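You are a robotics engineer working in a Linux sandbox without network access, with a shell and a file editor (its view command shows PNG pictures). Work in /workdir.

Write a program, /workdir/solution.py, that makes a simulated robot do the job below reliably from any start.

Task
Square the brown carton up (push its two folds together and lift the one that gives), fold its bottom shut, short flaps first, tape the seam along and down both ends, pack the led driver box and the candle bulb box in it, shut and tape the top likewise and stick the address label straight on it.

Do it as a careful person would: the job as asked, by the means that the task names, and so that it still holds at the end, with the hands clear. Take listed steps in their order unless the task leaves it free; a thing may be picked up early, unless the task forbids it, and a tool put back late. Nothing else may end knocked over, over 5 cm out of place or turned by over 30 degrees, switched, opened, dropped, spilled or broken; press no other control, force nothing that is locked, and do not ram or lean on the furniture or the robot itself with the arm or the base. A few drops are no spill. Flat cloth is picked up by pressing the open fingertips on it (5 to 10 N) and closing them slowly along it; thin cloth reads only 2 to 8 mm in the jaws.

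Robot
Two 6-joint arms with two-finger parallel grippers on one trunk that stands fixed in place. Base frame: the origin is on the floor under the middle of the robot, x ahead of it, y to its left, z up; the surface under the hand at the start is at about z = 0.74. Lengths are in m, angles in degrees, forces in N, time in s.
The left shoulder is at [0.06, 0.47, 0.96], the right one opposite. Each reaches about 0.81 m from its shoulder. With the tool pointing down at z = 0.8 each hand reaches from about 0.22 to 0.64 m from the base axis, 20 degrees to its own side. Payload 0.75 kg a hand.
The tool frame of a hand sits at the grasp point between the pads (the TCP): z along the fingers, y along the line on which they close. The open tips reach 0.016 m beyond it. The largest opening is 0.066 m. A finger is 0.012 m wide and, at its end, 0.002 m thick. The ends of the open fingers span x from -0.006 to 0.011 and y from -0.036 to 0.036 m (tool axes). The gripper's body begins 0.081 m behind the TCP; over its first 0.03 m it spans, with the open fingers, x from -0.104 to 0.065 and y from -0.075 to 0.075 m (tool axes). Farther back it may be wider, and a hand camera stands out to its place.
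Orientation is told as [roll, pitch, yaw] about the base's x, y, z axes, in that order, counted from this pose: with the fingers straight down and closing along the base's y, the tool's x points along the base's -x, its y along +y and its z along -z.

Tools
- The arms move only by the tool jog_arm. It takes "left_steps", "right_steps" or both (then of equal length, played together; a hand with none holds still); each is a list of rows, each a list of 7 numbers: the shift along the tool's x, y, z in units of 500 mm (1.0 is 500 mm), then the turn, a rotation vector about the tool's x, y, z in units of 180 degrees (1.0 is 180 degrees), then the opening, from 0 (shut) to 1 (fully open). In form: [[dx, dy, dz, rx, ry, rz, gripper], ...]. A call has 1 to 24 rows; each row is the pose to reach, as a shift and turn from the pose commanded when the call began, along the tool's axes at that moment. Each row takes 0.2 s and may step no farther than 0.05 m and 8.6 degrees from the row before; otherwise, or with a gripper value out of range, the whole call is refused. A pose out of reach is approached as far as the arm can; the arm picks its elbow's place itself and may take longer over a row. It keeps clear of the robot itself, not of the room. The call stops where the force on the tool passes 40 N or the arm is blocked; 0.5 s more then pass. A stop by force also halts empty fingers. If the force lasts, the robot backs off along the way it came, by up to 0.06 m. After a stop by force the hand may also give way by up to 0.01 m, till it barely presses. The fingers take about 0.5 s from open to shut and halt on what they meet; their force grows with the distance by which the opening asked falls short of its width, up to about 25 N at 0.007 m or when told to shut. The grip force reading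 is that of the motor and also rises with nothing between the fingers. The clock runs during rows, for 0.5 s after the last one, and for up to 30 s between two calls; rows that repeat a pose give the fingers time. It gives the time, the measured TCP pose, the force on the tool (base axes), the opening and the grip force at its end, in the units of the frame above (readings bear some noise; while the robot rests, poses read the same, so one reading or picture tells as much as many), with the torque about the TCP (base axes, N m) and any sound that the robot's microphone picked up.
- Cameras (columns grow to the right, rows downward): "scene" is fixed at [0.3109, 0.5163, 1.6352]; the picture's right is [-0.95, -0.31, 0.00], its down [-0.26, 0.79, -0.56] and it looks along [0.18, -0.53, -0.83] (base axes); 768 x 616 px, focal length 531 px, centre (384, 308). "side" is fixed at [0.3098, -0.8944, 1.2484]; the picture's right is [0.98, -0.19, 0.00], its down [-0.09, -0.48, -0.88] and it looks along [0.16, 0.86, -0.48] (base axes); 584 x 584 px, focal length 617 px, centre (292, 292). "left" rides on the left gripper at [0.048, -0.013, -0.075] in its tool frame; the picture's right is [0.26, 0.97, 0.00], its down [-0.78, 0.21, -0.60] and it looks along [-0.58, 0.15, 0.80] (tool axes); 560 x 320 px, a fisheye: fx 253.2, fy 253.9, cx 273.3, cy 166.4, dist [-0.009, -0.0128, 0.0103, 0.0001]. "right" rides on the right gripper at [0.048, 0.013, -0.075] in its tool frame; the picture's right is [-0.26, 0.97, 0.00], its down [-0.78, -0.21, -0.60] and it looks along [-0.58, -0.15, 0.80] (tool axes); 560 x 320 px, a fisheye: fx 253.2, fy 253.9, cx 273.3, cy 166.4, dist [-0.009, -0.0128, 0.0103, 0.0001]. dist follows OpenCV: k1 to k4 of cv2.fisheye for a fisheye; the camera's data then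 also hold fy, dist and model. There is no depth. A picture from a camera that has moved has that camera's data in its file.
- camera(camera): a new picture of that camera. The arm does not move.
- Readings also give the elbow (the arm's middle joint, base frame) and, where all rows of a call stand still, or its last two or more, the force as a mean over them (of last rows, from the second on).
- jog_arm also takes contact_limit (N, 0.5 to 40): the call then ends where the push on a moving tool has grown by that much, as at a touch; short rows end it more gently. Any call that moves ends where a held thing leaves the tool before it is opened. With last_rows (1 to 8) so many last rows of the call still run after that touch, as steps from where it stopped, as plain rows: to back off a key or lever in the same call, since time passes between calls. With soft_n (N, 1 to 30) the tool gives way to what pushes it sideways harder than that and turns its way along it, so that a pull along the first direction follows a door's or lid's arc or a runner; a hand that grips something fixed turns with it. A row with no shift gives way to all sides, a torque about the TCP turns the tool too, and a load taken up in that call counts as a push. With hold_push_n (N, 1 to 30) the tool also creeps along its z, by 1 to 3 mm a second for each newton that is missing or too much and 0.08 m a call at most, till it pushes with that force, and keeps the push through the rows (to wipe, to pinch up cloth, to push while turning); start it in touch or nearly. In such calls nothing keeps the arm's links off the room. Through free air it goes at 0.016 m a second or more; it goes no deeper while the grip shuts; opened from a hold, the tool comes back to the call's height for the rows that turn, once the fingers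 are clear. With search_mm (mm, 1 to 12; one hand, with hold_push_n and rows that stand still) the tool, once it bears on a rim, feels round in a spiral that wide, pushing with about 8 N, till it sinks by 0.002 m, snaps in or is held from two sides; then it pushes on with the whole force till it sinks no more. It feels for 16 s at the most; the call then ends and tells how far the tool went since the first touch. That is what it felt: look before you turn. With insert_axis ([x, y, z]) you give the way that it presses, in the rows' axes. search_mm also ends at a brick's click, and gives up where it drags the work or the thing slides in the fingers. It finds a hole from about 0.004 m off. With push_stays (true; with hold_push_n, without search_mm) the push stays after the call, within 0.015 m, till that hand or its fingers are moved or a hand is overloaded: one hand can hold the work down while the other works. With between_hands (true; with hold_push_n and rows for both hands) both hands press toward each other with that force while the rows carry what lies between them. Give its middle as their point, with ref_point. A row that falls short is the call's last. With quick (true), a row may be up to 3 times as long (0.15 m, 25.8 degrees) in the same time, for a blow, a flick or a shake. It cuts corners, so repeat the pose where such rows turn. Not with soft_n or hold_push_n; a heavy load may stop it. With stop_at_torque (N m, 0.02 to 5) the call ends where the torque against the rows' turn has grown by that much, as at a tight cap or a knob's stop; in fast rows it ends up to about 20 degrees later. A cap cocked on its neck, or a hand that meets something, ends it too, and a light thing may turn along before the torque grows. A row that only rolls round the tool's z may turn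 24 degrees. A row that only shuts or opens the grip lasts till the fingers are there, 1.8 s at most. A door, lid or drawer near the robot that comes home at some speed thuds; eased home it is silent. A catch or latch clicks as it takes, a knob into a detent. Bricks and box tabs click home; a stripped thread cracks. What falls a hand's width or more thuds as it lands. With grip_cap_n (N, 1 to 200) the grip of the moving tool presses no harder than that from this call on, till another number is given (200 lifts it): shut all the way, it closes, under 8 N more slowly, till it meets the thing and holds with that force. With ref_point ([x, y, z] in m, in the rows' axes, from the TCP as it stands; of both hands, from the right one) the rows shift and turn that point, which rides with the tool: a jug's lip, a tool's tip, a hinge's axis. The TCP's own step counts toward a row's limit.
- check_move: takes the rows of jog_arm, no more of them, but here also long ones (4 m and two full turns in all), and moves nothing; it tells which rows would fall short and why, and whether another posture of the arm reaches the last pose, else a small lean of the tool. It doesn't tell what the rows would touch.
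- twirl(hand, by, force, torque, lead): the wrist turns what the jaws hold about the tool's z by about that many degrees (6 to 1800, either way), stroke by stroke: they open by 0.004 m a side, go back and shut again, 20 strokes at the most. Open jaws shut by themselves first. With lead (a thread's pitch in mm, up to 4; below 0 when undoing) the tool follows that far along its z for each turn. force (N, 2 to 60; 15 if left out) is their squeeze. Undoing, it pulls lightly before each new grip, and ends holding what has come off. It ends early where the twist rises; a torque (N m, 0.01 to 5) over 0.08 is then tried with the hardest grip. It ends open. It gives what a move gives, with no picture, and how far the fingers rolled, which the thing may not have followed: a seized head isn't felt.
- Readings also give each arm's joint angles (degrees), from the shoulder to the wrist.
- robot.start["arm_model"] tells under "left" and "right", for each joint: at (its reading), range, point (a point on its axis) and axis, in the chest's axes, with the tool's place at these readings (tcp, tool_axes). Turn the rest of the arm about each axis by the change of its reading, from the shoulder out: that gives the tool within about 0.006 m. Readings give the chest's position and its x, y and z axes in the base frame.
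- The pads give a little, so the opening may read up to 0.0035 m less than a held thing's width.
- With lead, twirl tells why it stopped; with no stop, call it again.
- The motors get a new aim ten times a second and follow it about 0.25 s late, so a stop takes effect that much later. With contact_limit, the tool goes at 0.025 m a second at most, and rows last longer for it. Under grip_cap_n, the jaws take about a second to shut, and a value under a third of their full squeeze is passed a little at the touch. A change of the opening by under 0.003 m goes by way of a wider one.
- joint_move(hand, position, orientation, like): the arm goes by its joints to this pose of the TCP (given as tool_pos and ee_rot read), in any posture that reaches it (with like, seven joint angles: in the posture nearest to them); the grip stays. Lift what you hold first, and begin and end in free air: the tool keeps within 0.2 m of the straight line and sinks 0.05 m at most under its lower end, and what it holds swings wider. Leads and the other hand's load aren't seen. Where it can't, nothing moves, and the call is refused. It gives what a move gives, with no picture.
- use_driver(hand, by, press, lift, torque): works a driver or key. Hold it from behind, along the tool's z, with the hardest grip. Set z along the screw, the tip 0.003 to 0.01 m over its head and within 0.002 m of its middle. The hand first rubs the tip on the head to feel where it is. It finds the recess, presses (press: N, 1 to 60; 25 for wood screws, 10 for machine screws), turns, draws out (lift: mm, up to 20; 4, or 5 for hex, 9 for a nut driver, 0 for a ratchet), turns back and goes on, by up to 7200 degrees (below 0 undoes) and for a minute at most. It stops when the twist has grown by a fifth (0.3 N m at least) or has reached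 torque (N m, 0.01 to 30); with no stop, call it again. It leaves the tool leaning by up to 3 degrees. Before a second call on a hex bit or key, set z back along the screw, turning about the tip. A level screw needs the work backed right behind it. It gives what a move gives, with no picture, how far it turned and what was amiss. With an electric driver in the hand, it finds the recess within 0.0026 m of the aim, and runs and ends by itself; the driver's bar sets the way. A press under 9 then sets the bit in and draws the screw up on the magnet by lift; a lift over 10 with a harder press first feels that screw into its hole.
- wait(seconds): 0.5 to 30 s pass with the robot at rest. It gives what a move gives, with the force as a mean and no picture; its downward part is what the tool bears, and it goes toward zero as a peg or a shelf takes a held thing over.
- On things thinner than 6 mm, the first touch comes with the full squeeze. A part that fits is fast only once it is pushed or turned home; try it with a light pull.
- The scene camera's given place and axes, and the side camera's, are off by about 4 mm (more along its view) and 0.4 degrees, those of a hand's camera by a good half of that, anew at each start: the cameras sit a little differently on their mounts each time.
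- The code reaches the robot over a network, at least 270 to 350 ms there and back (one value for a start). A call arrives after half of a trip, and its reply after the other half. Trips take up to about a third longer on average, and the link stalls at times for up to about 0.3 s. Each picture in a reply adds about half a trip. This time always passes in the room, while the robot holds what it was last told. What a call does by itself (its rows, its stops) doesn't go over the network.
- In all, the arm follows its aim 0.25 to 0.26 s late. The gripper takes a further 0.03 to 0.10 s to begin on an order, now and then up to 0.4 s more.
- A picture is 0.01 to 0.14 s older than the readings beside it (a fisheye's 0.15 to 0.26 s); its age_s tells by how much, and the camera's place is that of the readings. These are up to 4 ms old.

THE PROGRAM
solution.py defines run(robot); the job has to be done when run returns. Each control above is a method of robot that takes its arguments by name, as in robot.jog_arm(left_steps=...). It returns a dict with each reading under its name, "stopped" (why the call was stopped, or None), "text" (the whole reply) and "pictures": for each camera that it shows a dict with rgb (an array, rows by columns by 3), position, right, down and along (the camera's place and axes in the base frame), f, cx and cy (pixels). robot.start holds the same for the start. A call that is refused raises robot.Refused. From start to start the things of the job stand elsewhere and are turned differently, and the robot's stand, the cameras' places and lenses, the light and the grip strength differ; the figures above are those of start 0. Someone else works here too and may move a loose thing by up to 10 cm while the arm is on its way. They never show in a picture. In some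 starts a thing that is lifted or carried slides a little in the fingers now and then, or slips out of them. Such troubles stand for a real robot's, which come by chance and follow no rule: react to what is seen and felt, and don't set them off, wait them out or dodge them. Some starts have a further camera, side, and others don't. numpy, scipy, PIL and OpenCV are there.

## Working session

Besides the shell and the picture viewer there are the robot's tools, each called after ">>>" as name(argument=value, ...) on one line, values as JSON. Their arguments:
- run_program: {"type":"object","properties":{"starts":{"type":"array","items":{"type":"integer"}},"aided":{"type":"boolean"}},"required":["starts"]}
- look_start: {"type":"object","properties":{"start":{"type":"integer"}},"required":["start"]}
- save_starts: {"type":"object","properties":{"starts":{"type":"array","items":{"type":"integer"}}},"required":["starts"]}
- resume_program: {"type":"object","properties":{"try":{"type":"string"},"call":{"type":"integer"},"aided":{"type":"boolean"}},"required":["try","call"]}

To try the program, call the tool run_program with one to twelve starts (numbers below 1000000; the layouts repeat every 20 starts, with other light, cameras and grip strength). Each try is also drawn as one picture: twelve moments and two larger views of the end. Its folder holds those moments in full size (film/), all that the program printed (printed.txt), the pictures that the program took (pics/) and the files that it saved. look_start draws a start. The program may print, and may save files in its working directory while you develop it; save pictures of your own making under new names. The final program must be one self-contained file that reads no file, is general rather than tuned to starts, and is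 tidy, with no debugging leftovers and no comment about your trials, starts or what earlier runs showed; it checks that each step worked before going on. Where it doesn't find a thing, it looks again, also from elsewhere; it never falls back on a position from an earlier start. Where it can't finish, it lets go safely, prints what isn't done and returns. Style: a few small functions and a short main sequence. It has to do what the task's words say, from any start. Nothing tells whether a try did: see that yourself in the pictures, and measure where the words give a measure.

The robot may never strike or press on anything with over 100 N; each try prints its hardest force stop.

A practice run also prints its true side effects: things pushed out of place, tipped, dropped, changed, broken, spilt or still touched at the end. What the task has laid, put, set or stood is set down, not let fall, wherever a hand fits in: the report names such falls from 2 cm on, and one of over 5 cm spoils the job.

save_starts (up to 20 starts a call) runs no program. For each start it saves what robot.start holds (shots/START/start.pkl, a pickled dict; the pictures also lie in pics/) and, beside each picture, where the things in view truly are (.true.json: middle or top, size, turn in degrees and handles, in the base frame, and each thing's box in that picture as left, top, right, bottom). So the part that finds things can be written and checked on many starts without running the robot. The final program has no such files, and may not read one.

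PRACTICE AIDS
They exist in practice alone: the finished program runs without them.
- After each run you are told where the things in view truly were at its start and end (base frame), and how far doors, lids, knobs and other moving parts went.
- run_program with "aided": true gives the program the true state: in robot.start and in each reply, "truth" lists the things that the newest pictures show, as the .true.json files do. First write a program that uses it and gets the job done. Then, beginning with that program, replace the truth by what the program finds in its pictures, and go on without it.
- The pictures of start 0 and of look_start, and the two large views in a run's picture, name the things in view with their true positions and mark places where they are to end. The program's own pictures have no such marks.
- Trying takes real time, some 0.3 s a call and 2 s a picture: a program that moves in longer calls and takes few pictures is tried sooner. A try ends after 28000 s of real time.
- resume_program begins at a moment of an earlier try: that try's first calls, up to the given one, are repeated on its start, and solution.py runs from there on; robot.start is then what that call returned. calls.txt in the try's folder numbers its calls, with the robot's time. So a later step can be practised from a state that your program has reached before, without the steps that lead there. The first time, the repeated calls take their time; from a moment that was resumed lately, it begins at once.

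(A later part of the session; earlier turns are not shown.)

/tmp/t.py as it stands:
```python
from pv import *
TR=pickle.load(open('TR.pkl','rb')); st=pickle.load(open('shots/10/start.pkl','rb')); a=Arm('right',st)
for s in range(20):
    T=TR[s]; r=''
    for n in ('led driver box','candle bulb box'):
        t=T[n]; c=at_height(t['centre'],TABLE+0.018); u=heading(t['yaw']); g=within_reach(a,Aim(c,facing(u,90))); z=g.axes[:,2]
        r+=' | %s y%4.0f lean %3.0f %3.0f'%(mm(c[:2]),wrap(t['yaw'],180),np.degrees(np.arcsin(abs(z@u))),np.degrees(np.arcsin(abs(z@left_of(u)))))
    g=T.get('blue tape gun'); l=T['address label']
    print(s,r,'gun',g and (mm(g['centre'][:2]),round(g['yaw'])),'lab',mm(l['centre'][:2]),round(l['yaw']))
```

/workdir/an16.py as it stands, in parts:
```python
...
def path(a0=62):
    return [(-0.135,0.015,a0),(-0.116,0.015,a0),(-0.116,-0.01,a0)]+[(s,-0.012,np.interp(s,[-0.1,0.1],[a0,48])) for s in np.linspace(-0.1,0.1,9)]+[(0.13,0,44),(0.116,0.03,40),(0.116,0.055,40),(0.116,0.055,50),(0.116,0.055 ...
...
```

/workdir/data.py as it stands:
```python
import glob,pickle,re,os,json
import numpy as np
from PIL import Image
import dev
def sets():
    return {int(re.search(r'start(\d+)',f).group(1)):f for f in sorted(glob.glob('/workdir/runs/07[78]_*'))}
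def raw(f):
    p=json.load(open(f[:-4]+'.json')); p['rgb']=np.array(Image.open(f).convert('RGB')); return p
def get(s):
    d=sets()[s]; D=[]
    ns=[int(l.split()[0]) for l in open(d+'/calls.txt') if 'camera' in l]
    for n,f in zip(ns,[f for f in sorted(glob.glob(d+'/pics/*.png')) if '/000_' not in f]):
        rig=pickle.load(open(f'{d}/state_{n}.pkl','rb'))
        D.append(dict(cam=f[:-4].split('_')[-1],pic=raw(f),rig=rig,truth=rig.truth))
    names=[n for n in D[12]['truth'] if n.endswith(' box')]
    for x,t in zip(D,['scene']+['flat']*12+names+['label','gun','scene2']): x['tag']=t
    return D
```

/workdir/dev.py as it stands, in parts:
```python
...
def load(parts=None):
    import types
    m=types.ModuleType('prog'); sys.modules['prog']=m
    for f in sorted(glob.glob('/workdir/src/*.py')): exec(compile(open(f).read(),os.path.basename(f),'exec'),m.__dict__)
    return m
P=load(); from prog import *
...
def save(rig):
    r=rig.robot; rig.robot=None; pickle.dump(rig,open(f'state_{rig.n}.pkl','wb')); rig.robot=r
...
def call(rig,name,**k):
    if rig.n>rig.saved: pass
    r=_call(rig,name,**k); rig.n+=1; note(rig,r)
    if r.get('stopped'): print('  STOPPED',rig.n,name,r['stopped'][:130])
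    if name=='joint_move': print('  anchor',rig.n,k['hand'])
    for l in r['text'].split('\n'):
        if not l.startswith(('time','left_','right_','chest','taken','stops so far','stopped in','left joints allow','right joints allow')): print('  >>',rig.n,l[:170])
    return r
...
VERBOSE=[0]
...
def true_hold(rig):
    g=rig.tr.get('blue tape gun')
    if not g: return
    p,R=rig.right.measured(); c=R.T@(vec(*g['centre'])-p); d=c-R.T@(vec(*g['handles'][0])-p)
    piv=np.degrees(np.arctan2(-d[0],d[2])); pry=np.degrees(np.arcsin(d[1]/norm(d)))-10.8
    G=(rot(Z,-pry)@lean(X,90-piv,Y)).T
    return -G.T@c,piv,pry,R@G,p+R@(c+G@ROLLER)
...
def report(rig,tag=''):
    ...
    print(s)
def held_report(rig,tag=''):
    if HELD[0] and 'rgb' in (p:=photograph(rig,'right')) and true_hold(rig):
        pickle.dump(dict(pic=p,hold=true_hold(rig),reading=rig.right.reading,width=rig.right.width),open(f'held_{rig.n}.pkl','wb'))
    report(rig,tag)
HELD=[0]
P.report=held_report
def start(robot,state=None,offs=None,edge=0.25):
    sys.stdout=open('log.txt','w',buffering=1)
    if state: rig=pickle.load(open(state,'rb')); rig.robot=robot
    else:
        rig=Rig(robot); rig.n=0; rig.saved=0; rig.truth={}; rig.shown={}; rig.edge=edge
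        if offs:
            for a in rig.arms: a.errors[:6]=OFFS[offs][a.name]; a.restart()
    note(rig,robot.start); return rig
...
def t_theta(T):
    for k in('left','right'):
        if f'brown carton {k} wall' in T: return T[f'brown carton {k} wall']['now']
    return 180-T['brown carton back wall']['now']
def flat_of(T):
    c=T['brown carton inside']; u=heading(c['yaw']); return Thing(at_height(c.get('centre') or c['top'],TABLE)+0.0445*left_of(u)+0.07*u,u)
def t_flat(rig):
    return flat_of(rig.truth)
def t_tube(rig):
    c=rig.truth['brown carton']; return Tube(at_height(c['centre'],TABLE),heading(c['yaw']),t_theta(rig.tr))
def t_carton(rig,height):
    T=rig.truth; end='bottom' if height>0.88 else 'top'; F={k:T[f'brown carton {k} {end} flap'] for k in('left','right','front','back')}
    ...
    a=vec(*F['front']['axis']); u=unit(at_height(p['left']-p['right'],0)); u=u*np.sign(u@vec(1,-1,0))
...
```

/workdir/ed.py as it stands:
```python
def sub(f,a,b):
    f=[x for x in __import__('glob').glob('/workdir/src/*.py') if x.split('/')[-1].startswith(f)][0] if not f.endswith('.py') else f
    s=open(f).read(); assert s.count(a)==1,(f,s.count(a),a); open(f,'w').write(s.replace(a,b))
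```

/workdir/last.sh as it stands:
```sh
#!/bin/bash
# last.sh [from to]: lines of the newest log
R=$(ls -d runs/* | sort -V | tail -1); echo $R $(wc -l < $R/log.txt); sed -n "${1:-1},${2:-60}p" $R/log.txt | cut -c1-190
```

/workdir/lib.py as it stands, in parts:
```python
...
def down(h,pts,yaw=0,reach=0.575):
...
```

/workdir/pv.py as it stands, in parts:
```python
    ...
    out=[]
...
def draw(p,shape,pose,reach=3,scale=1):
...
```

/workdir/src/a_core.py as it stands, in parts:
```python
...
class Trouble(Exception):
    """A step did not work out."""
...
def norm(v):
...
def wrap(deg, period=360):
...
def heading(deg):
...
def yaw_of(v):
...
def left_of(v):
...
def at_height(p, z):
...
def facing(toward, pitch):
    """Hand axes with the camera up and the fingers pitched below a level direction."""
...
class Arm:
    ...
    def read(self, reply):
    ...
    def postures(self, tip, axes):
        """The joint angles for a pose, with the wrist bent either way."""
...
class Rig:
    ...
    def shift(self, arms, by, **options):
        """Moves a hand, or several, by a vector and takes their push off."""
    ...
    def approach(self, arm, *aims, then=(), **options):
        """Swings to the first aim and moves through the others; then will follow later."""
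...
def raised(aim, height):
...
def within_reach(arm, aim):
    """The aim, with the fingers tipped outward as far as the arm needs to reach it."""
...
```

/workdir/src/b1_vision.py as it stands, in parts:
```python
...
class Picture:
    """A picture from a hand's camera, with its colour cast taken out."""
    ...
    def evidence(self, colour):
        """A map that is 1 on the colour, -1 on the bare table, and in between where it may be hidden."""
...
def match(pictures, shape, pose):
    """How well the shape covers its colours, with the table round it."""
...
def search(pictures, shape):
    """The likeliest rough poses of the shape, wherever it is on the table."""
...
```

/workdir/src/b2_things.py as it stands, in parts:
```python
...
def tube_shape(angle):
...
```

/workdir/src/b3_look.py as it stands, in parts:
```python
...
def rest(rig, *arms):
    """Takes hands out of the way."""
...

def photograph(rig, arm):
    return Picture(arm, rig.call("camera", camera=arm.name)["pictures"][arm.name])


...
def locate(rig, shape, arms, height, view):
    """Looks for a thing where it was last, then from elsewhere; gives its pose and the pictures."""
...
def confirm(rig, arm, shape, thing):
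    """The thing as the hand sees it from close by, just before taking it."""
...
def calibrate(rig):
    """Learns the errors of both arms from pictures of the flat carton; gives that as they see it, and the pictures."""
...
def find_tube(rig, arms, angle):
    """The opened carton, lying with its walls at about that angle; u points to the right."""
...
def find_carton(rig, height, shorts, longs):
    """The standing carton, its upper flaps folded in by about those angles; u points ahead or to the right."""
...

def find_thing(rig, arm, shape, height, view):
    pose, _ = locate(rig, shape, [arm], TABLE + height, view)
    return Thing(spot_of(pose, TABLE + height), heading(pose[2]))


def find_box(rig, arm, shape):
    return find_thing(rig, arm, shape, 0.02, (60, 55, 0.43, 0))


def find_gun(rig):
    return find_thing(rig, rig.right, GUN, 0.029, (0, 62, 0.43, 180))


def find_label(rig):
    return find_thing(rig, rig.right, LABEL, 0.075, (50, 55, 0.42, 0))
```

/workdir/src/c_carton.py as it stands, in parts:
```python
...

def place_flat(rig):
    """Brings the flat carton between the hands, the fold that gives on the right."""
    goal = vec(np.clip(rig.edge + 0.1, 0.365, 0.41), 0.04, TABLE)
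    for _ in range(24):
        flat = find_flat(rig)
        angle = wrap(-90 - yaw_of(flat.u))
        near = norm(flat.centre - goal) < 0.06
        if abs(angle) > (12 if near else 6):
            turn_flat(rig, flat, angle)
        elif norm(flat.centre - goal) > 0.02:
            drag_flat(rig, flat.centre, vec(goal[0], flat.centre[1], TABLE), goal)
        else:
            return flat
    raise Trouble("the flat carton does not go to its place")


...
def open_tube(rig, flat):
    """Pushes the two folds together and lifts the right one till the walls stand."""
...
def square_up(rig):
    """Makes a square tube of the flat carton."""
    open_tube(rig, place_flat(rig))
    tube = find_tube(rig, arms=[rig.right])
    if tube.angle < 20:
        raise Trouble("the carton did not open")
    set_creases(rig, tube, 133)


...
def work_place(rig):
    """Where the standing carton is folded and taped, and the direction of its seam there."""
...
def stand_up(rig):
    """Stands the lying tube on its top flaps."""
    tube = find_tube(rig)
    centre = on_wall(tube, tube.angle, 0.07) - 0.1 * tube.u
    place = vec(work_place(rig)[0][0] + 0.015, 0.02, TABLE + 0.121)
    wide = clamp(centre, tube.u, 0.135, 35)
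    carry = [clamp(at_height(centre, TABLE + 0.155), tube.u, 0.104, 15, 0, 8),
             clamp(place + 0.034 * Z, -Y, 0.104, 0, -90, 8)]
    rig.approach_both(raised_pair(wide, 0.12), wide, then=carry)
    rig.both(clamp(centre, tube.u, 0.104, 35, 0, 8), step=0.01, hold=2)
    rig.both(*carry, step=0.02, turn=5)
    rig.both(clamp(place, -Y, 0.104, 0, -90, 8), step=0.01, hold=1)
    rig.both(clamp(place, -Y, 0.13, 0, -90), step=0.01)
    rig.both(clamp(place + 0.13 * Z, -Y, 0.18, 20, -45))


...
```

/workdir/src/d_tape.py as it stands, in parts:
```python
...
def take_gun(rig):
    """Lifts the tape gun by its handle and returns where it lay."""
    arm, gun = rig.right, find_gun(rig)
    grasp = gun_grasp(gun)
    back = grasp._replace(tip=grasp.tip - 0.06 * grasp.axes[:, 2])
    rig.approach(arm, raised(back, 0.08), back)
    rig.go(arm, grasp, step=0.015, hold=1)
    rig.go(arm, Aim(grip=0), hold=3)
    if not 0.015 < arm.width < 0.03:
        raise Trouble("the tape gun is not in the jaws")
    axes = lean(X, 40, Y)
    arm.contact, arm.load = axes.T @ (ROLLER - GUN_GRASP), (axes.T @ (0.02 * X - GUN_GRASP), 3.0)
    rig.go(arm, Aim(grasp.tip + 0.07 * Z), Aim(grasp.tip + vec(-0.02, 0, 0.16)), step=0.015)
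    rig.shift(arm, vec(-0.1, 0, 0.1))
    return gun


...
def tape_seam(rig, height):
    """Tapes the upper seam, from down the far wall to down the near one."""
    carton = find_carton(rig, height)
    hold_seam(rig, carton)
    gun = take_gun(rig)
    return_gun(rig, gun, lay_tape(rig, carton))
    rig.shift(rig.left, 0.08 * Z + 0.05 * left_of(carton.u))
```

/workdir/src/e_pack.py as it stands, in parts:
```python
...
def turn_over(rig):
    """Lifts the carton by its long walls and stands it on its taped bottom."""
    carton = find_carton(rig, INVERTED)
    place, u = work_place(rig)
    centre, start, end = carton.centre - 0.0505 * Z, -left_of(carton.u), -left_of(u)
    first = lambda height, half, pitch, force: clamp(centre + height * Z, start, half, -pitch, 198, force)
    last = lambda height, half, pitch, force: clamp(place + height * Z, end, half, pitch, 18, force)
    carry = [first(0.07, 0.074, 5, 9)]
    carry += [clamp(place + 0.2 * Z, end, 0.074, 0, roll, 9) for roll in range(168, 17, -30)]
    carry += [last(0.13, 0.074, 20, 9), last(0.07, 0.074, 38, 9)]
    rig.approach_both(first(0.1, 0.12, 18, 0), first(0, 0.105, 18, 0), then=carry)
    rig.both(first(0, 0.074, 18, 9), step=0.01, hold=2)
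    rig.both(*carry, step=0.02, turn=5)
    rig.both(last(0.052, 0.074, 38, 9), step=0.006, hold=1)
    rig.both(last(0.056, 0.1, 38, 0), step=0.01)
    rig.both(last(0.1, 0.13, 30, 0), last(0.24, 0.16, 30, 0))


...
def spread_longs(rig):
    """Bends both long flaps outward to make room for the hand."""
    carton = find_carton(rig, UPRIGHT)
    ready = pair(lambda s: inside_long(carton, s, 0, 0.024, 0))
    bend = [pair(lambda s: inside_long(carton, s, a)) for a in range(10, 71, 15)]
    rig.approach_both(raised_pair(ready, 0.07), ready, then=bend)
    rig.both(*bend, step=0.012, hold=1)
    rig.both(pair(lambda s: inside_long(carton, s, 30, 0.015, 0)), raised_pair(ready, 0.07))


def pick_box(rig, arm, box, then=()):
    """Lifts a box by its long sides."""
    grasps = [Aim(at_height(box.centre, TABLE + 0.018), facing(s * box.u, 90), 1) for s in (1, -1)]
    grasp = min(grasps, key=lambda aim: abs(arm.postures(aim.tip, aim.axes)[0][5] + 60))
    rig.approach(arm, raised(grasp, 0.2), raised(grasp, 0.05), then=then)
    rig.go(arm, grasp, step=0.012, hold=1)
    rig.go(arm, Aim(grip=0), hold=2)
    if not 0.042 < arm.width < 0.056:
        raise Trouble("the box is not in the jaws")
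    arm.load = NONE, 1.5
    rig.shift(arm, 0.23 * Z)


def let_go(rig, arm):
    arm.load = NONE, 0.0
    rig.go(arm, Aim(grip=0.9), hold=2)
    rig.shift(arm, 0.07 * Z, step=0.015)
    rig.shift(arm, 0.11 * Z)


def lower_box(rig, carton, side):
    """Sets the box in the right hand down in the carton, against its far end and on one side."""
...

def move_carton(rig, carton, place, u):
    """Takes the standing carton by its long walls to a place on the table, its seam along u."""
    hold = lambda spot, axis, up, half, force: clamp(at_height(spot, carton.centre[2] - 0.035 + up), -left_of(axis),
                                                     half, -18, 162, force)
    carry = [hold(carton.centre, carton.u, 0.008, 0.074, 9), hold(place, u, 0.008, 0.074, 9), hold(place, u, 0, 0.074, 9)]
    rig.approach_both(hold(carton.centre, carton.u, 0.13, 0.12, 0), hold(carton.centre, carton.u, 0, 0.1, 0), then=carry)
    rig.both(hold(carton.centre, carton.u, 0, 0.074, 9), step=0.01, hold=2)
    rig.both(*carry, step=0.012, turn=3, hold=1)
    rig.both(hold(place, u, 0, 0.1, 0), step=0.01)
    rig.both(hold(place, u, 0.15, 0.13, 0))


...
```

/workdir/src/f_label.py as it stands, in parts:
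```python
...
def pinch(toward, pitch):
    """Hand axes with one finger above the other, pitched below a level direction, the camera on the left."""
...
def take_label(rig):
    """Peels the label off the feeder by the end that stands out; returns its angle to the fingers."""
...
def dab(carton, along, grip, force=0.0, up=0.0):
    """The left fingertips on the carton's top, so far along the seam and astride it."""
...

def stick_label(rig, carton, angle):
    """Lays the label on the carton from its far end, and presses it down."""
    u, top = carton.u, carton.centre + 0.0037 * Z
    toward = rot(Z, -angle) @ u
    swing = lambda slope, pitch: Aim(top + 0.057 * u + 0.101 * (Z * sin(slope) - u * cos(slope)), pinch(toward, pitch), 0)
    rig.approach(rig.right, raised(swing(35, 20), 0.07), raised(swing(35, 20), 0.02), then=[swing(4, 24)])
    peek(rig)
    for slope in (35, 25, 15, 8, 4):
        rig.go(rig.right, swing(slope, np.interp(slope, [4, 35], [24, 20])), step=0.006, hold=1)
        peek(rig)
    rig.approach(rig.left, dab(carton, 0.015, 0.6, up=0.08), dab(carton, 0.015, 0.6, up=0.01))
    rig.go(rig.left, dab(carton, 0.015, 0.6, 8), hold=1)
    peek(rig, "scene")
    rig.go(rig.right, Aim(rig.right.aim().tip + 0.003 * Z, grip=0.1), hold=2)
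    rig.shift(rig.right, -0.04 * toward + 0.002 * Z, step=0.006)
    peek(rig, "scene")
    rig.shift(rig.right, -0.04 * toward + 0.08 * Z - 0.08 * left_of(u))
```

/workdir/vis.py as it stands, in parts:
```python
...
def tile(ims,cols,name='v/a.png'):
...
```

```bash
cd /workdir; python3 -c "
import pickle;T=pickle.load(open('TR.pkl','rb'));print(type(T),len(T),list(T)[:3]);t=T[0];print(type(t),list(t)[:20] if isinstance(t,dict) else len(t))"; sed -i 's/T=TR\[s\]; r=/T={t["name"]:t for f in glob.glob(f"shots\/{s}\/pics\/*.true.json") for t in json.load(open(f))["things"]}; T.update(get(s)[-1]["truth"] if s in sets() else {}); r=/' /tmp/t.py; python3 /tmp/t.py
```

```text
<class 'dict'> 18 [0, 1, 2]
<class 'dict'> ['left', 'right']
0  | [457 -406] y -68 lean   0   0 | [475 -92] y -22 lean   0   0 gun ('[740 -448]', -2) lab [589 -224] -106
1  | [319 -298] y  55 lean   0   0 | [474 -255] y -69 lean   0   0 gun ('[710 -464]', -7) lab [612 -301] -93
2  | [365 -377] y  51 lean   0   0 | [402 -179] y  74 lean   0   0 gun ('[758 -496]', -20) lab [527 -281] -105
3  | [353 -243] y -80 lean   0   0 | [475 -274] y -54 lean   0   0 gun ('[615 -450]', -1) lab [600 -233] -93
4  | [339 -249] y -43 lean   0   0 | [468 -105] y -86 lean   0   0 gun ('[613 -334]', 5) lab [588 -107] -117
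5  | [444 -235] y -57 lean   0   0 | [585 -188] y  62 lean   5   3 gun ('[665 -523]', 2) lab [568 -345] -96
6  | [565 -47] y   2 lean  19  14 | [393 -165] y -57 lean   0   0 gun ('[622 -375]', -11) lab [565 -196] -97
7  | [358 -269] y  89 lean   0   0 | [304 -112] y -76 lean   0   0 gun ('[771 -424]', -25) lab [614 -154] -95
8  | [332 -424] y -85 lean   0   0 | [425 -349] y  80 lean   0   0 gun ('[621 -516]', -4) lab [576 -324] -79
9  | [503 -119] y  82 lean   0   0 | [388 -267] y -69 lean   0   0 gun ('[611 -350]', 0) lab [607 -171] -110
10  | [314 -302] y  55 lean   0   0 | [453 -313] y  69 lean   0   0 gun None lab [622 -304] -84
11  | [337 -233] y -67 lean   0   0 | [471 -287] y -86 lean   0   0 gun ('[676 -379]', 1) lab [602 -194] -62
12  | [354 -210] y  61 lean   0   0 | [464 -198] y -86 lean   0   0 gun None lab [663 -159] -88
13  | [360 -221] y  14 lean   0   0 | [378 -93] y -17 lean   0   0 gun ('[656 -383]', -1) lab [559 -155] -116
14  | [426 82] y   7 lean  15  18 | [400 -139] y -80 lean   0   0 gun ('[692 -297]', -5) lab [571 -113] -95
15  | [325 -247] y   7 lean   0   0 | [383 -100] y -88 lean   0   0 gun None lab [532 -101] -124
16  | [313 -168] y -80 lean   0   0 | [424 -223] y  79 lean   0   0 gun ('[705 -303]', -10) lab [558 -114] -97
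17  | [388 -271] y  53 lean   0   0 | [534 -106] y -76 lean   3   7 gun ('[682 -373]', -11) lab [636 -142] -96
18  | [357 -18] y  88 lean   0   0 | [353 -181] y -70 lean   0   0 gun ('[761 -328]', 21) lab [556 -91] -66
19  | [312 -155] y -70 lean   0   0 | [429 -212] y -74 lean   0   0 gun None lab [601 -192] -85
```

```bash
cd /workdir; cat > /tmp/e.py <<'E'
from ed import sub
sub('c','''    open_tube(rig, place_flat(rig))
    tube = find_tube(rig, arms=[rig.right])
''','''    place_flat(rig)
    open_tube(rig, calibrate(rig)[0])
    tube = find_tube(rig, [rig.right], 40)
''')
sub('c','''            return flat
    raise''','''            return
    raise''')
sub('c','tube = find_tube(rig)\n','tube = find_tube(rig, rig.arms, 90)\n')
sub('c','''    carton = find_carton(rig, INVERTED)
    place, u = work_place''','''    carton = find_carton(rig, INVERTED, 0, 0)
    place, u = work_place''')
sub('c','''    carton = find_carton(rig, INVERTED)
    ready''','''    carton = find_carton(rig, INVERTED, 100, 0)
    ready''')
sub('d','carton = find_carton(rig, height)','carton = find_carton(rig, height, 95, 48)')
sub('d','''    rig.go(arm, grasp, step=0.015, hold=1)
''','''    confirm(rig, arm, GUN, gun)
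    rig.go(arm, grasp, step=0.015, hold=1)
''')
sub('e','carton = find_carton(rig, INVERTED)','carton = find_carton(rig, INVERTED, 90, 90)')
sub('e','''    carton = find_carton(rig, UPRIGHT)
    ready =''','''    carton = find_carton(rig, UPRIGHT, 0, 0)
    ready =''')
sub('e','''    carton = find_carton(rig, UPRIGHT)
    u, aside''','''    carton = find_carton(rig, UPRIGHT, 0, -35)
    u, aside''')
f='/workdir/src/e_pack.py'; s=open(f).read(); a=s.index('def pick_box'); b=s.index('def let_go')
s=s[:a]+'''def box_aim(arm, box):
    """The open hand round the long sides of a box."""
    aims = [within_reach(arm, Aim(at_height(box.centre, TABLE + 0.018), facing(s * box.u, 90), 1)) for s in (1, -1)]
    return min(aims, key=lambda aim: abs(arm.postures(aim.tip, aim.axes)[0][5] + 60))


def pick_box(rig, shape, box, height):
    """Lifts a box so high with the right hand; returns the aim at which it was gripped."""
    arm, grasp = rig.right, box_aim(rig.right, box)
    back = lambda by: grasp._replace(tip=grasp.tip - by * grasp.axes[:, 2])
    rig.approach(arm, raised(back(0.06), 0.1), back(0.06), hold=1)
    grasp = grasp._replace(tip=at_height(confirm(rig, arm, shape, box).centre, grasp.tip[2]))
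    rig.go(arm, back(0.035), grasp, step=0.012, hold=1)
    rig.go(arm, Aim(grip=0), hold=2)
    if not 0.034 < arm.width < 0.058:
        raise Trouble(f"the {shape.name} is not in the jaws")
    arm.load = NONE, 1.5
    rig.shift(arm, height * Z)
    return grasp._replace(grip=0)


def set_down(rig, aim):
    """Sets the box in the right hand on the table."""
    rig.approach(rig.right, raised(aim, 0.11), raised(aim, 0.02))
    rig.go(rig.right, aim, step=0.008, hold=1)
    let_go(rig, rig.right)


def parking_place(rig, other):
    """A place for a box on the right, clear of the work and of the other box."""
    line = lambda centre, u: centre + np.linspace(-0.05, 0.05, 5)[:, None] * u
    places = [vec(max(rig.edge + 0.05, 0.32) + x, y, other.centre[2]) for y in (-0.385, -0.46, -0.55) for x in (0, 0.045, 0.095)]
    gap = lambda place: np.linalg.norm(line(place, Y)[:, None] - line(*other), axis=2).min()
    return max(places, key=lambda place: min(gap(place), 0.088))


def park_box(rig, shape):
    """Moves a box aside if it lies where the hands will work on the carton."""
    other = find_box(rig, *[box for box in BOXES if box is not shape])
    box = find_box(rig, shape)
    if box.centre[1] + 0.068 * abs(box.u[1]) + 0.025 * abs(box.u[0]) < -0.28:
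        return
    grasp, goal = pick_box(rig, shape, box, 0.11), box_aim(rig.right, Thing(parking_place(rig, other), Y))
    set_down(rig, Aim(goal.tip, rot(Z, yaw_of(goal.axes[:, 1]) - yaw_of(grasp.axes[:, 1])) @ grasp.axes, 0))
    rig.places[shape.name] = goal.tip


'''+s[b:]
s=s.replace('''def move_carton(''','''def pack_box(rig, shape, side):
    """Puts a box in the carton, on its left (1) or its right side (-1)."""
    carton = find_carton(rig, UPRIGHT, 0, -35)
    pick_box(rig, shape, find_box(rig, shape), 0.23)
    lower_box(rig, carton, side)


def move_carton(''')
open(f,'w').write(s)
sub('/workdir/src/b3_look.py','''def find_thing(rig, arm, shape, height, view):
    pose, _ = locate(rig, shape, [arm], TABLE + height, view)''','''def find_thing(rig, shape, height, view):
    pose, _ = locate(rig, shape, [rig.right], TABLE + height, view)''')
sub('/workdir/src/b3_look.py','''def find_box(rig, arm, shape):
    return find_thing(rig, arm, shape''','''def find_box(rig, shape):
    return find_thing(rig, shape''')
sub('/workdir/src/b3_look.py','find_thing(rig, rig.right, GUN','find_thing(rig, GUN')
sub('/workdir/src/b3_look.py','find_thing(rig, rig.right, LABEL','find_thing(rig, LABEL')
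f='/workdir/src/f_label.py'; s=open(f).read(); a=s.index('def stick_label')
s=s[:a]+'''def lay_label(rig, carton, angle):
    """Lays the label on the carton from its far end, and presses it down."""
    u, top = carton.u, carton.centre + 0.0037 * Z
    toward = rot(Z, -angle) @ u
    swing = lambda slope: Aim(top + 0.057 * u + 0.101 * (Z * sin(slope) - u * cos(slope)),
                              pinch(toward, np.interp(slope, [4, 35], [24, 20])), 0)
    rig.approach(rig.right, raised(swing(35), 0.07), raised(swing(35), 0.02), then=[swing(4)])
    rig.go(rig.right, *map(swing, (35, 25, 15, 8, 4)), step=0.005, hold=1)
    rig.approach(rig.left, dab(carton, 0.015, 0.6, up=0.08), dab(carton, 0.015, 0.6, up=0.01))
    rig.go(rig.left, dab(carton, 0.015, 0.6, 8), hold=1)
    rig.go(rig.right, Aim(rig.right.aim().tip + 0.003 * Z, grip=0.1), hold=2)
    rig.shift(rig.right, -0.04 * toward + 0.002 * Z, step=0.006)
    rig.shift(rig.right, -0.04 * toward + 0.08 * Z - 0.08 * left_of(u))
    for along, grip in product((0.045, 0.015, -0.015, -0.045), (0.85, 0.3)):
        rig.go(rig.left, Aim(rig.left.aim().tip + 0.012 * Z, force=NONE), dab(carton, along, grip, up=0.012), hold=1)
        rig.go(rig.left, dab(carton, along, grip, 8), hold=1)
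    rig.shift(rig.left, 0.1 * Z)


def turn_for_label(rig):
    move_carton(rig, find_carton(rig, UPRIGHT, 90, 90), vec(work_place(rig)[0][0], 0.12, TABLE), heading(22))


def stick_label(rig):
    """Takes the label from the feeder to the carton's top."""
    carton = find_carton(rig, UPRIGHT, 90, 90)
    lay_label(rig, carton, take_label(rig))
'''
open(f,'w').write(s)
E
python3 /tmp/e.py
cat > src/g_main.py <<'E'


# ---------------------------------------------------------------- the job

def withdraw(rig):
    """Lets go and draws both hands back."""
    for arm in rig.arms:
        arm.contact, arm.load = NONE, (NONE, 0.0)
        with suppress(Trouble):
            rig.go(arm, Aim(grip=max(arm.grip, 0.8), force=NONE), hold=2)
            rig.shift(arm, -0.04 * arm.aim().axes[:, 2] + 0.01 * Z, step=0.015)
        with suppress(Trouble):
            rig.shift(arm, max(1.06 - arm.aim().tip[2], 0) * Z)


def attempt(rig, name, step, *arguments):
    """Does a step, anew if it goes wrong; tells whether it was done."""
    for _ in range(3):
        try:
            step(rig, *arguments)
            return True
        except Trouble as trouble:
            print(f"{name}: {trouble}")
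            withdraw(rig)
    return False


STEPS = [
    ("look over the table", survey),
    ("make room at the led driver box", park_box, BOXES[0]),
    ("make room at the candle bulb box", park_box, BOXES[1]),
    ("square the carton up", square_up),
    ("stand it bottom up", stand_up),
    ("fold the short bottom flaps", fold_bottom_shorts),
    ("fold the long bottom flaps", fold_bottom_longs),
    ("tape the bottom", tape_seam, INVERTED),
    ("turn the carton over", turn_over),
    ("spread the top flaps", spread_longs),
    ("pack the led driver box", pack_box, BOXES[0], -1),
    ("pack the candle bulb box", pack_box, BOXES[1], 1),
    ("fold the top flaps", fold_top),
    ("tape the top", tape_seam, UPRIGHT),
    ("turn the carton toward the label", turn_for_label),
    ("stick the label on", stick_label),
]


def run(robot):
    rig = Rig(robot)
    for i, step in enumerate(STEPS):
        if not attempt(rig, *step):
            print("Not done:", ", ".join(name for name, *_ in STEPS[i:]))
            break
    with suppress(Trouble):
        rest(rig, *rig.arms)
E
cat > /tmp/e.py <<'E'
s=open('/workdir/dev.py').read(); a=s.index('def photograph')
s=s[:a]+'''# ---- logging of the real perception
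_photo=P.photograph
def photograph(rig,arm):
    p=_photo(rig,arm); save(rig); return p
P.photograph=photograph
def truth_pose(rig,shape,n):
    T=rig.truth
    if shape is FLAT: t=flat_of(T); return vec(*t.centre[:2]*1e3,yaw_of(t.u))
    if shape.name=='carton' and n==4: c=T['brown carton']; return vec(*vec(*c['centre'][:2])*1e3,c['yaw'],t_theta(T))
    if shape.name=='carton':
        h=INVERTED if len(shape.parts(*shape.angles)['card'])==8 else UPRIGHT; t=t_carton(rig,h); return vec(*t.centre[:2]*1e3,yaw_of(t.u),t.skew,*t.shorts,*t.longs)
    t=T[{'tape gun':'blue tape gun'}.get(shape.name,shape.name)]; return vec(*vec(*t['centre'][:2])*1e3,t['yaw'])
def compare(rig,shape,pose):
    try: t=truth_pose(rig,shape,len(pose))
    except Exception: return 'at %s'%pose.round().astype(int).tolist()
    e=pose[:3]-t[:3]; e[2]=wrap(e[2],180); return 'true %s err %s'%(t.round().astype(int).tolist(),e.round().astype(int).tolist())+(' ang %s'%pose[3:].round().astype(int).tolist() if len(pose)>3 else '')
RIG=[None]
_rec=P.recognise
def recognise(pictures,shape):
    pose,fit=_rec(pictures,shape)
    if RIG[0]: print(f'[{RIG[0].n}] see {shape.name[:6]} fit {fit:.2f}',compare(RIG[0],shape,pose))
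    return pose,fit
P.recognise=recognise
_ref=P.refine
def refine(pictures,shape,pose,*a):
    pose,fit=_ref(pictures,shape,pose,*a); who=sys._getframe(1).f_code.co_name
    if RIG[0] and (who=='confirm' or who=='calibrate' and len(a[1])==4): print(f'[{RIG[0].n}] {who} fit {fit:.2f}',compare(RIG[0],shape,pose))
    return pose,fit
P.refine=refine
def steps(rig,first=0,last=99,tries=True):
    RIG[0]=rig
    for i,s in list(enumerate(P.STEPS))[first:last+1]:
        print(f'[{rig.n}] == {i} {s[0]}  t={rig.last.get("time",0):.0f}'); save(rig)
        if not P.attempt(rig,*s): print('FAILED',s[0]); return
    rest(rig,*rig.arms); print('DONE t=%.0f'%rig.last['time'])
'''
s=s.replace("def held_report(rig,tag=''):\n    if HELD[0] and 'rgb' in (p:=photograph(rig,'right')) and true_hold(rig):","def held_report(rig,tag=''):\n    if HELD[0] and tag.startswith(HELD[0]) and 'rgb' in (p:=rig.call('camera',camera='right')['pictures']['right']) and true_hold(rig):")
s=s.replace("rig.edge=edge\n","\n").replace("    report(rig,tag)\nHELD","    if VERBOSE[0] or HELD[0] and tag.startswith(HELD[0]): report(rig,tag)\nHELD")
open('/workdir/dev.py','w').write(s)
E
python3 /tmp/e.py
cat > exp.py <<'E'
def main(robot):
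    rig=start(robot); HELD[0]=('(-0.032, -0.045','(-0.006, 0.019','(0.09,','(-0.01, 0.011','(-0.1,')
    steps(rig)
E
python3 -c "import dev"
```

```text
(no output)
```

>>> run_program(starts=[10], aided=true)

```text
start 10: the program ran to its end; ended at 914 s after 336 calls; force stops 0; side effects: none; picture: runs/079_start10/film.png
truly, at the start (base frame, m): brown carton middle [0.378, 0.083, 0.742], turned 9.0 degrees; led driver box middle [0.314, -0.302, 0.76], turned 55.0 degrees; brown carton inside top [0.385, 0.039, 0.813], turned 9.0 degrees; candle bulb box middle [0.453, -0.313, 0.76], turned 69.0 degrees; address label middle [0.622, -0.304, 0.815], turned -84.0 degrees; brown carton left bottom flap middle [0.362, -0.003, 0.748], turned to 0.0 degrees (shut 90.0, open 0.0); brown carton left wall middle [0.348, 0.078, 0.748], turned to 2.0 degrees (shut 90.0, open 0.0); brown carton front bottom flap middle [0.392, -0.002, 0.742], turned to 0.0 degrees (shut 90.0, open 0.0); brown carton left top flap middle [0.335, 0.16, 0.748], turned to 0.0 degrees (shut 90.0, open 0.0); brown carton front top flap middle [0.364, 0.168, 0.742], turned to 0.0 degrees (shut 90.0, open 0.0); label feeder middle [0.648, -0.301, 0.777], turned -84.0 degrees; brown carton back wall middle [0.516, 0.106, 0.751], turned to 178.0 degrees (shut 90.0, open 0.0); brown carton back bottom flap middle [0.53, 0.021, 0.751], turned to 0.0 degrees (shut 90.0, open 0.0); brown carton back top flap middle [0.502, 0.191, 0.751], turned to 0.0 degrees (shut 90.0, open 0.0); brown carton right bottom flap middle [0.559, 0.03, 0.744], turned to -0.0 degrees (shut 90.0, open 0.0); brown carton right top flap middle [0.532, 0.192, 0.744], turned to -0.0 degrees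 (shut 90.0, open 0.0)
truly, at the end (base frame, m): brown carton middle [0.373, 0.077, 0.742], turned -95.0 degrees; led driver box middle [0.324, -0.381, 0.76], turned 88.0 degrees; brown carton inside top [0.329, 0.081, 0.813], turned -95.0 degrees; candle bulb box middle [0.417, -0.38, 0.76], turned 89.0 degrees; address label middle [0.622, -0.304, 0.815], turned -84.0 degrees; brown carton left wall middle [0.376, 0.111, 0.765], turned to 16.5 degrees (shut 90.0, open 0.0); brown carton left top flap middle [0.458, 0.104, 0.765], turned to 0.1 degrees (shut 90.0, open 0.0); brown carton left bottom flap middle [0.294, 0.117, 0.765], turned to 0.0 degrees (shut 90.0, open 0.0); brown carton front top flap middle [0.459, 0.07, 0.742], turned to 0.2 degrees (shut 90.0, open 0.0); brown carton front bottom flap middle [0.287, 0.084, 0.742], turned to 0.4 degrees (shut 90.0, open 0.0); brown carton back wall middle [0.362, -0.057, 0.785], turned to 163.5 degrees (shut 90.0, open 0.0); brown carton back top flap middle [0.449, -0.063, 0.785], turned to 0.4 degrees (shut 90.0, open 0.0); brown carton back bottom flap middle [0.276, -0.05, 0.785], turned to 0.0 degrees (shut 90.0, open 0.0)
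truly, parts that move: brown carton left bottom flap turns from 90 (shut) to 0 (open) degrees: 0 at the start, 0 to 0 on the way, 0 at the end; brown carton left wall turns from 90 (shut) to 0 (open) degrees: 2 at the start, 2 to 80.4 on the way, 16.5 at the end; brown carton front bottom flap turns from 90 (shut) to 0 (open) degrees: 0 at the start, 0 to 0.4 on the way, 0.4 at the end; brown carton left top flap turns from 90 (shut) to 0 (open) degrees: 0 at the start, 0 to 0.1 on the way, 0.1 at the end; brown carton front top flap turns from 90 (shut) to 0 (open) degrees: 0 at the start, 0 to 0.3 on the way, 0.2 at the end; brown carton back wall turns from 90 (shut) to 0 (open) degrees: 178 at the start, 99.6 to 178 on the way, 163.5 at the end; brown carton back bottom flap turns from 90 (shut) to 0 (open) degrees: 0 at the start, 0 to 0 on the way, 0 at the end; brown carton back top flap turns from 90 (shut) to 0 (open) degrees: 0 at the start, 0 to 0.4 on the way, 0.4 at the end
```

```bash
cd /workdir; ./last.sh 1 90 | grep -v anchor
```

```text
runs/079_start10 62
[0] == 0 look over the table  t=0
[5] see carton fit 0.80 true [447, 94, 9] err [10, -7, 4]
[34] see carton fit 0.84 true [447, 94, 9] err [-4, -19, 2]
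[34] calibrate fit 0.93 true [447, 94, 9] err [-2, 0, 1]
[42] see led dr fit 0.89 true [314, -302, 55] err [0, -4, 0]
[42] see candle fit 0.77 true [453, -313, 69] err [1, -3, 1]
[42] see tape g fit 0.88 true [660, -474, -3] err [-2, -2, 2]
[42] see addres fit 0.61 true [622, -304, -84] err [-1, -1, 1]
[42] == 1 make room at the led driver box  t=111
[44] see candle fit 1.00 true [453, -313, 69] err [-2, -4, 1]
[46] see led dr fit 0.93 true [314, -302, 55] err [-2, -3, 1]
[50] confirm fit 0.86 true [314, -302, 55] err [-2, -3, 0]
[59] == 2 make room at the candle bulb box  t=150
[62] see led dr fit 0.92 true [324, -381, 88] err [-3, -4, 1]
[64] see candle fit 0.99 true [453, -313, 69] err [-2, -3, 1]
[68] confirm fit 0.93 true [453, -313, 69] err [-3, -5, 0]
[77] == 3 square the carton up  t=188
[79] see carton fit 1.00 true [447, 94, 9] err [0, 2, 1]
[87] see carton fit 1.00 true [438, 263, 8] err [-1, 0, 1]
[89] see carton fit 0.97 true [438, 263, 8] err [0, 4, 1]
[97] see carton fit 0.98 true [427, 274, -64] err [0, 1, 1]
[104] see carton fit 1.00 true [440, 252, -65] err [1, 2, 1]
[111] see carton fit 1.00 true [441, 267, -96] err [0, 3, 1]
[120] see carton fit 0.95 true [376, 45, -96] err [3, 2, 1]
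[122] see carton fit 0.98 true [376, 45, -96] err [-1, -1, 1]
[148] see carton fit 0.95 true [376, 45, -96] err [-5, -3, 0]
[148] calibrate fit 0.97 true [376, 45, -96] err [-3, -2, 0]
[162] see carton fit 0.64 true [386, 110, -96, 33] err [378, -105, -78] ang [51]
[164] see carton fit 0.45 true [386, 110, -96, 33] err [4, -5, 0] ang [43]
[166] see carton fit 0.57 true [386, 110, -96, 33] err [380, -123, -78] ang [55]
[168] see carton fit 0.94 true [386, 110, -96, 33] err [2, -7, 0] ang [35]
[172] see carton fit 0.71 true [386, 110, -96, 33] err [46, -139, -90] ang [59]
[176] see carton fit 0.83 true [386, 110, -96, 33] err [-13, -32, 1] ang [44]
square the carton up: the carton is not to be seen as it should be
[184] see carton fit 0.58 true [375, 9, -96] err [-3, 1, 1]
[189] see carton fit 0.44 true [375, 9, -96] err [399, 52, 13]
[191] see carton fit 0.34 true [375, 9, -96] err [0, -3, 5]
[195] see carton fit 0.73 true [375, 9, -96] err [-6, -2, 0]
[202] see carton fit 0.67 true [369, 54, -96] err [-5, -16, -1]
[227] see carton fit 0.66 true [369, 54, -96] err [-4, -3, 2]
[227] calibrate fit 0.81 true [369, 54, -96] err [-1, -1, 0]
[241] see carton fit 0.87 true [377, 117, -96, 22] err [-2, 1, -1] ang [24]
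  STOPPED 246 jog_arm stopped in row 5 (right hand): the held thing left the tool; the commanded pose is now the measured one
square the carton up: stopped in row 5 (right hand): the held thing left the tool; the commanded pose is now the measured one
[255] see carton fit 0.67 true [378, 159, -97] err [-3, -20, -2]
[263] see carton fit 0.86 true [434, 256, -96] err [2, 1, 0]
[265] see carton fit 1.00 true [434, 256, -96] err [0, 2, 0]
[272] see carton fit 0.97 true [433, 256, -95] err [-1, 3, 0]
[279] see carton fit 0.94 true [371, 45, -94] err [0, 7, 0]
[281] see carton fit 0.98 true [371, 45, -94] err [1, 0, 0]
[308] see carton fit 0.91 true [371, 45, -94] err [0, -1, -1]
[308] calibrate fit 0.85 true [371, 45, -94] err [-2, -1, -1]
[322] see carton fit 0.57 true [376, 108, -94, 20] err [380, -51, -80] ang [37]
[324] see carton fit 0.47 true [376, 108, -94, 20] err [374, 81, 70] ang [54]
[326] see carton fit 0.58 true [376, 108, -94, 20] err [0, -100, 90] ang [40]
[328] see carton fit 0.65 true [376, 108, -94, 20] err [-44, -99, 88] ang [75]
  >> 330 right hand out of reach, approached as far as the arm can: row 8 (row 8: the arm can't take that pose from this posture; short by 0.011 m and 3.0 degrees)
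square the carton up: the right hand fell short
FAILED square the carton up
```

```bash
cd /workdir; cat >> pv.py <<'E'
def runpics(d):
    """call number -> Picture of a run"""
    d=glob.glob(f'/workdir/runs/{d}*')[0] if not os.path.isdir(str(d)) else d
    fs=[f for f in sorted(glob.glob(d+'/pics/*.png')) if '/000_' not in f]
    ns=[int(l.split()[0]) for l in open(d+'/calls.txt') if 'camera' in l]; ns=ns[len(ns)-len(fs):]
    class R(dict):
        def __missing__(s,n):
            f=fs[ns.index(n)]; rig=pickle.load(open(f'{d}/state_{n}.pkl','rb')); cam=f[:-4].split('_')[-1]
            p=Picture(getattr(rig,cam),raw(f)); p.rig=rig; s[n]=p; return p
    r=R(); r.ns=ns; r.files=dict(zip(ns,fs)); return r
E
python3 - <<'E'
from pv import *
R=runpics('079'); sh=tube_shape(40)
tile([draw(R[n],sh,truth_pose(R[n].rig,sh,4)) for n in (162,164,168,322)],2)
E
```

```text
(no output)
```

View /workdir/v/a.png

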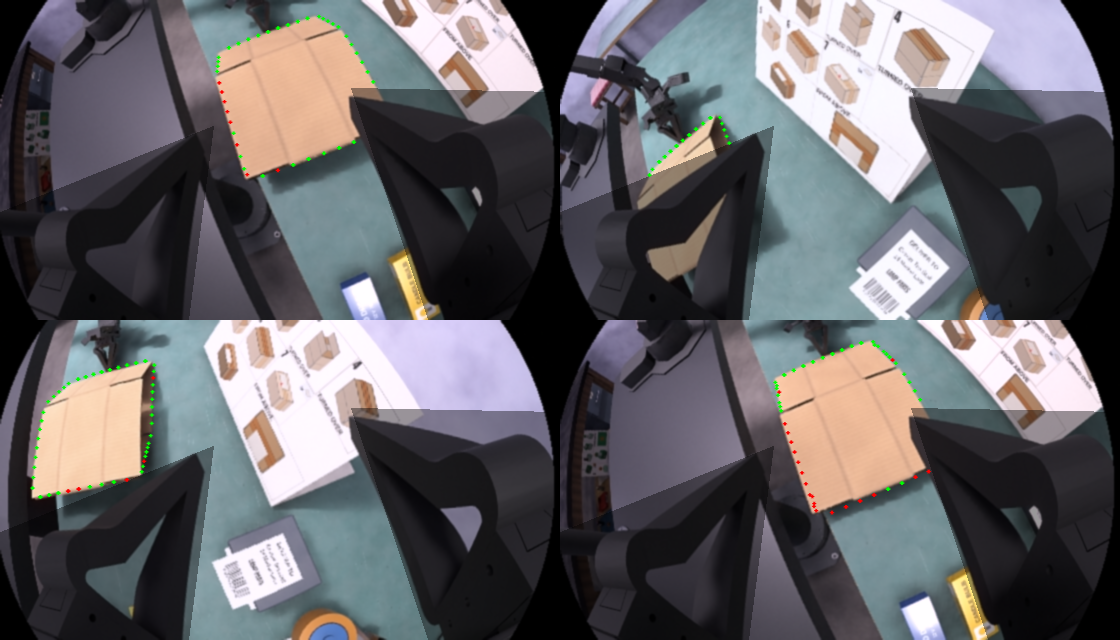

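```bash
cd /workdir; python3 - <<'E'
from pv import *
R=runpics('079'); sh=tube_shape(40); p=R[162]
tile([np.uint8(127+127*R[n].evidence('card')) for n in (162,322)],2)
for xy in ((200,100),(215,140),(190,60),(250,190),(270,235),(260,110)): print(xy,p.hsv[:,xy[1],xy[0]].round(2))
for n in (162,322,241):
    p=R[n]; t=truth_pose(p.rig,sh,4); po,q=refine([p],sh,t); print(t.round(),po.round(),q,match([p],sh,t))
    for c in search([p],sh):
        po,q=refine([p],sh,c); print('   ',c.round(),po.round(),round(q,2),round(match([p],sh,po)))
E
```

```text
(200, 100) [325.19   0.12   0.43]
(215, 140) [317.66   0.11   0.27]
(190, 60) [329.47   0.11   0.59]
(250, 190) [256.77   0.12   0.24]
(270, 235) [258.44   0.12   0.27]
(260, 110) [23.27  0.35  0.92]
[386. 110. -96.  33.] [384. 109. -96.  34.] 0.9122807017543859 17996.0
    [445.  17. 178.  38.] [429.  22. 175.  31.] 0.5 16971
    [284.  37. 350.  36.] [275.  37. 353.  31.] 0.51 17464
    [289.  50. 340.  40.] [275.  39. 352.  31.] 0.53 17402
    [765. -17. 187.  53.] [785. -24. 186.  45.] 0.38 2416
    [791. -28. 108.  21.] [786. -31.  97.   1.] 0.59 2540
    [765.   5. 194.  55.] [764.   5. 186.  51.] 0.64 2497
    [ 143. -461.  158.   23.] [ 143. -461.  158.   40.] 0.0 254
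    [ 230. -478.  242.   55.] [ 230. -478.  242.   40.] 0.0 242
    [ 108. -460.    0.   53.] [ 108. -460.    0.   40.] 0.0 -120
[376. 108. -94.  20.] [374. 109. -95.  22.] 0.9365079365079365 17960.6
    [408. -13. 174.  59.] [404.   2. 176.  42.] 0.48 17094
    [351. -17.  81.  18.] [356. -12.  82.  14.] 0.51 16602
    [425.  22. 190.  48.] [413.  10. 184.  64.] 0.45 16940
    [787. -27. 104.  18.] [782. -30.  96.   1.] 0.52 2581
    [756.  20. 368.  62.] [756.  57. 366.  37.] 0.57 2339
    [757.  17.   6.  61.] [759.  17.   5.  34.] 0.4 2352
    [406. 524. 228.  40.] [406. 524. 228.  40.] 0.0 209
    [353. 562. 224.  51.] [353. 562. 224.  40.] 0.0 66
    [341. 568.  46.  48.] [341. 568.  46.  40.] 0.0 172
[377. 117. -96.  22.] [375. 118. -97.  24.] 0.8888888888888888 18423.6
    [422.  -5. 172.  51.] [404.  12. 174.  41.] 0.49 17284
    [350.  -8.  78.  18.] [353.  -0.  81.  15.] 0.5 16673
    [370.  90. 264.  40.] [375. 118. 263.  24.] 0.87 18992
    [755.  26.   6.  62.] [757.  28.   5.  26.] 0.35 2412
    [781. -24. 104.  21.] [780. -25.  95.   1.] 0.56 2601
    [760.   6. 190.  55.] [774.   1. 185.  46.] 0.42 2664
    [ 219. -462.  240.   25.] [ 219. -462.  240.   40.] 0.0 226
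    [ 138. -449.  158.   23.] [ 138. -449.  158.   40.] 0.0 238
    [ 105. -450.    0.   55.] [ 105. -450.    0.   40.] 0.0 -135
```

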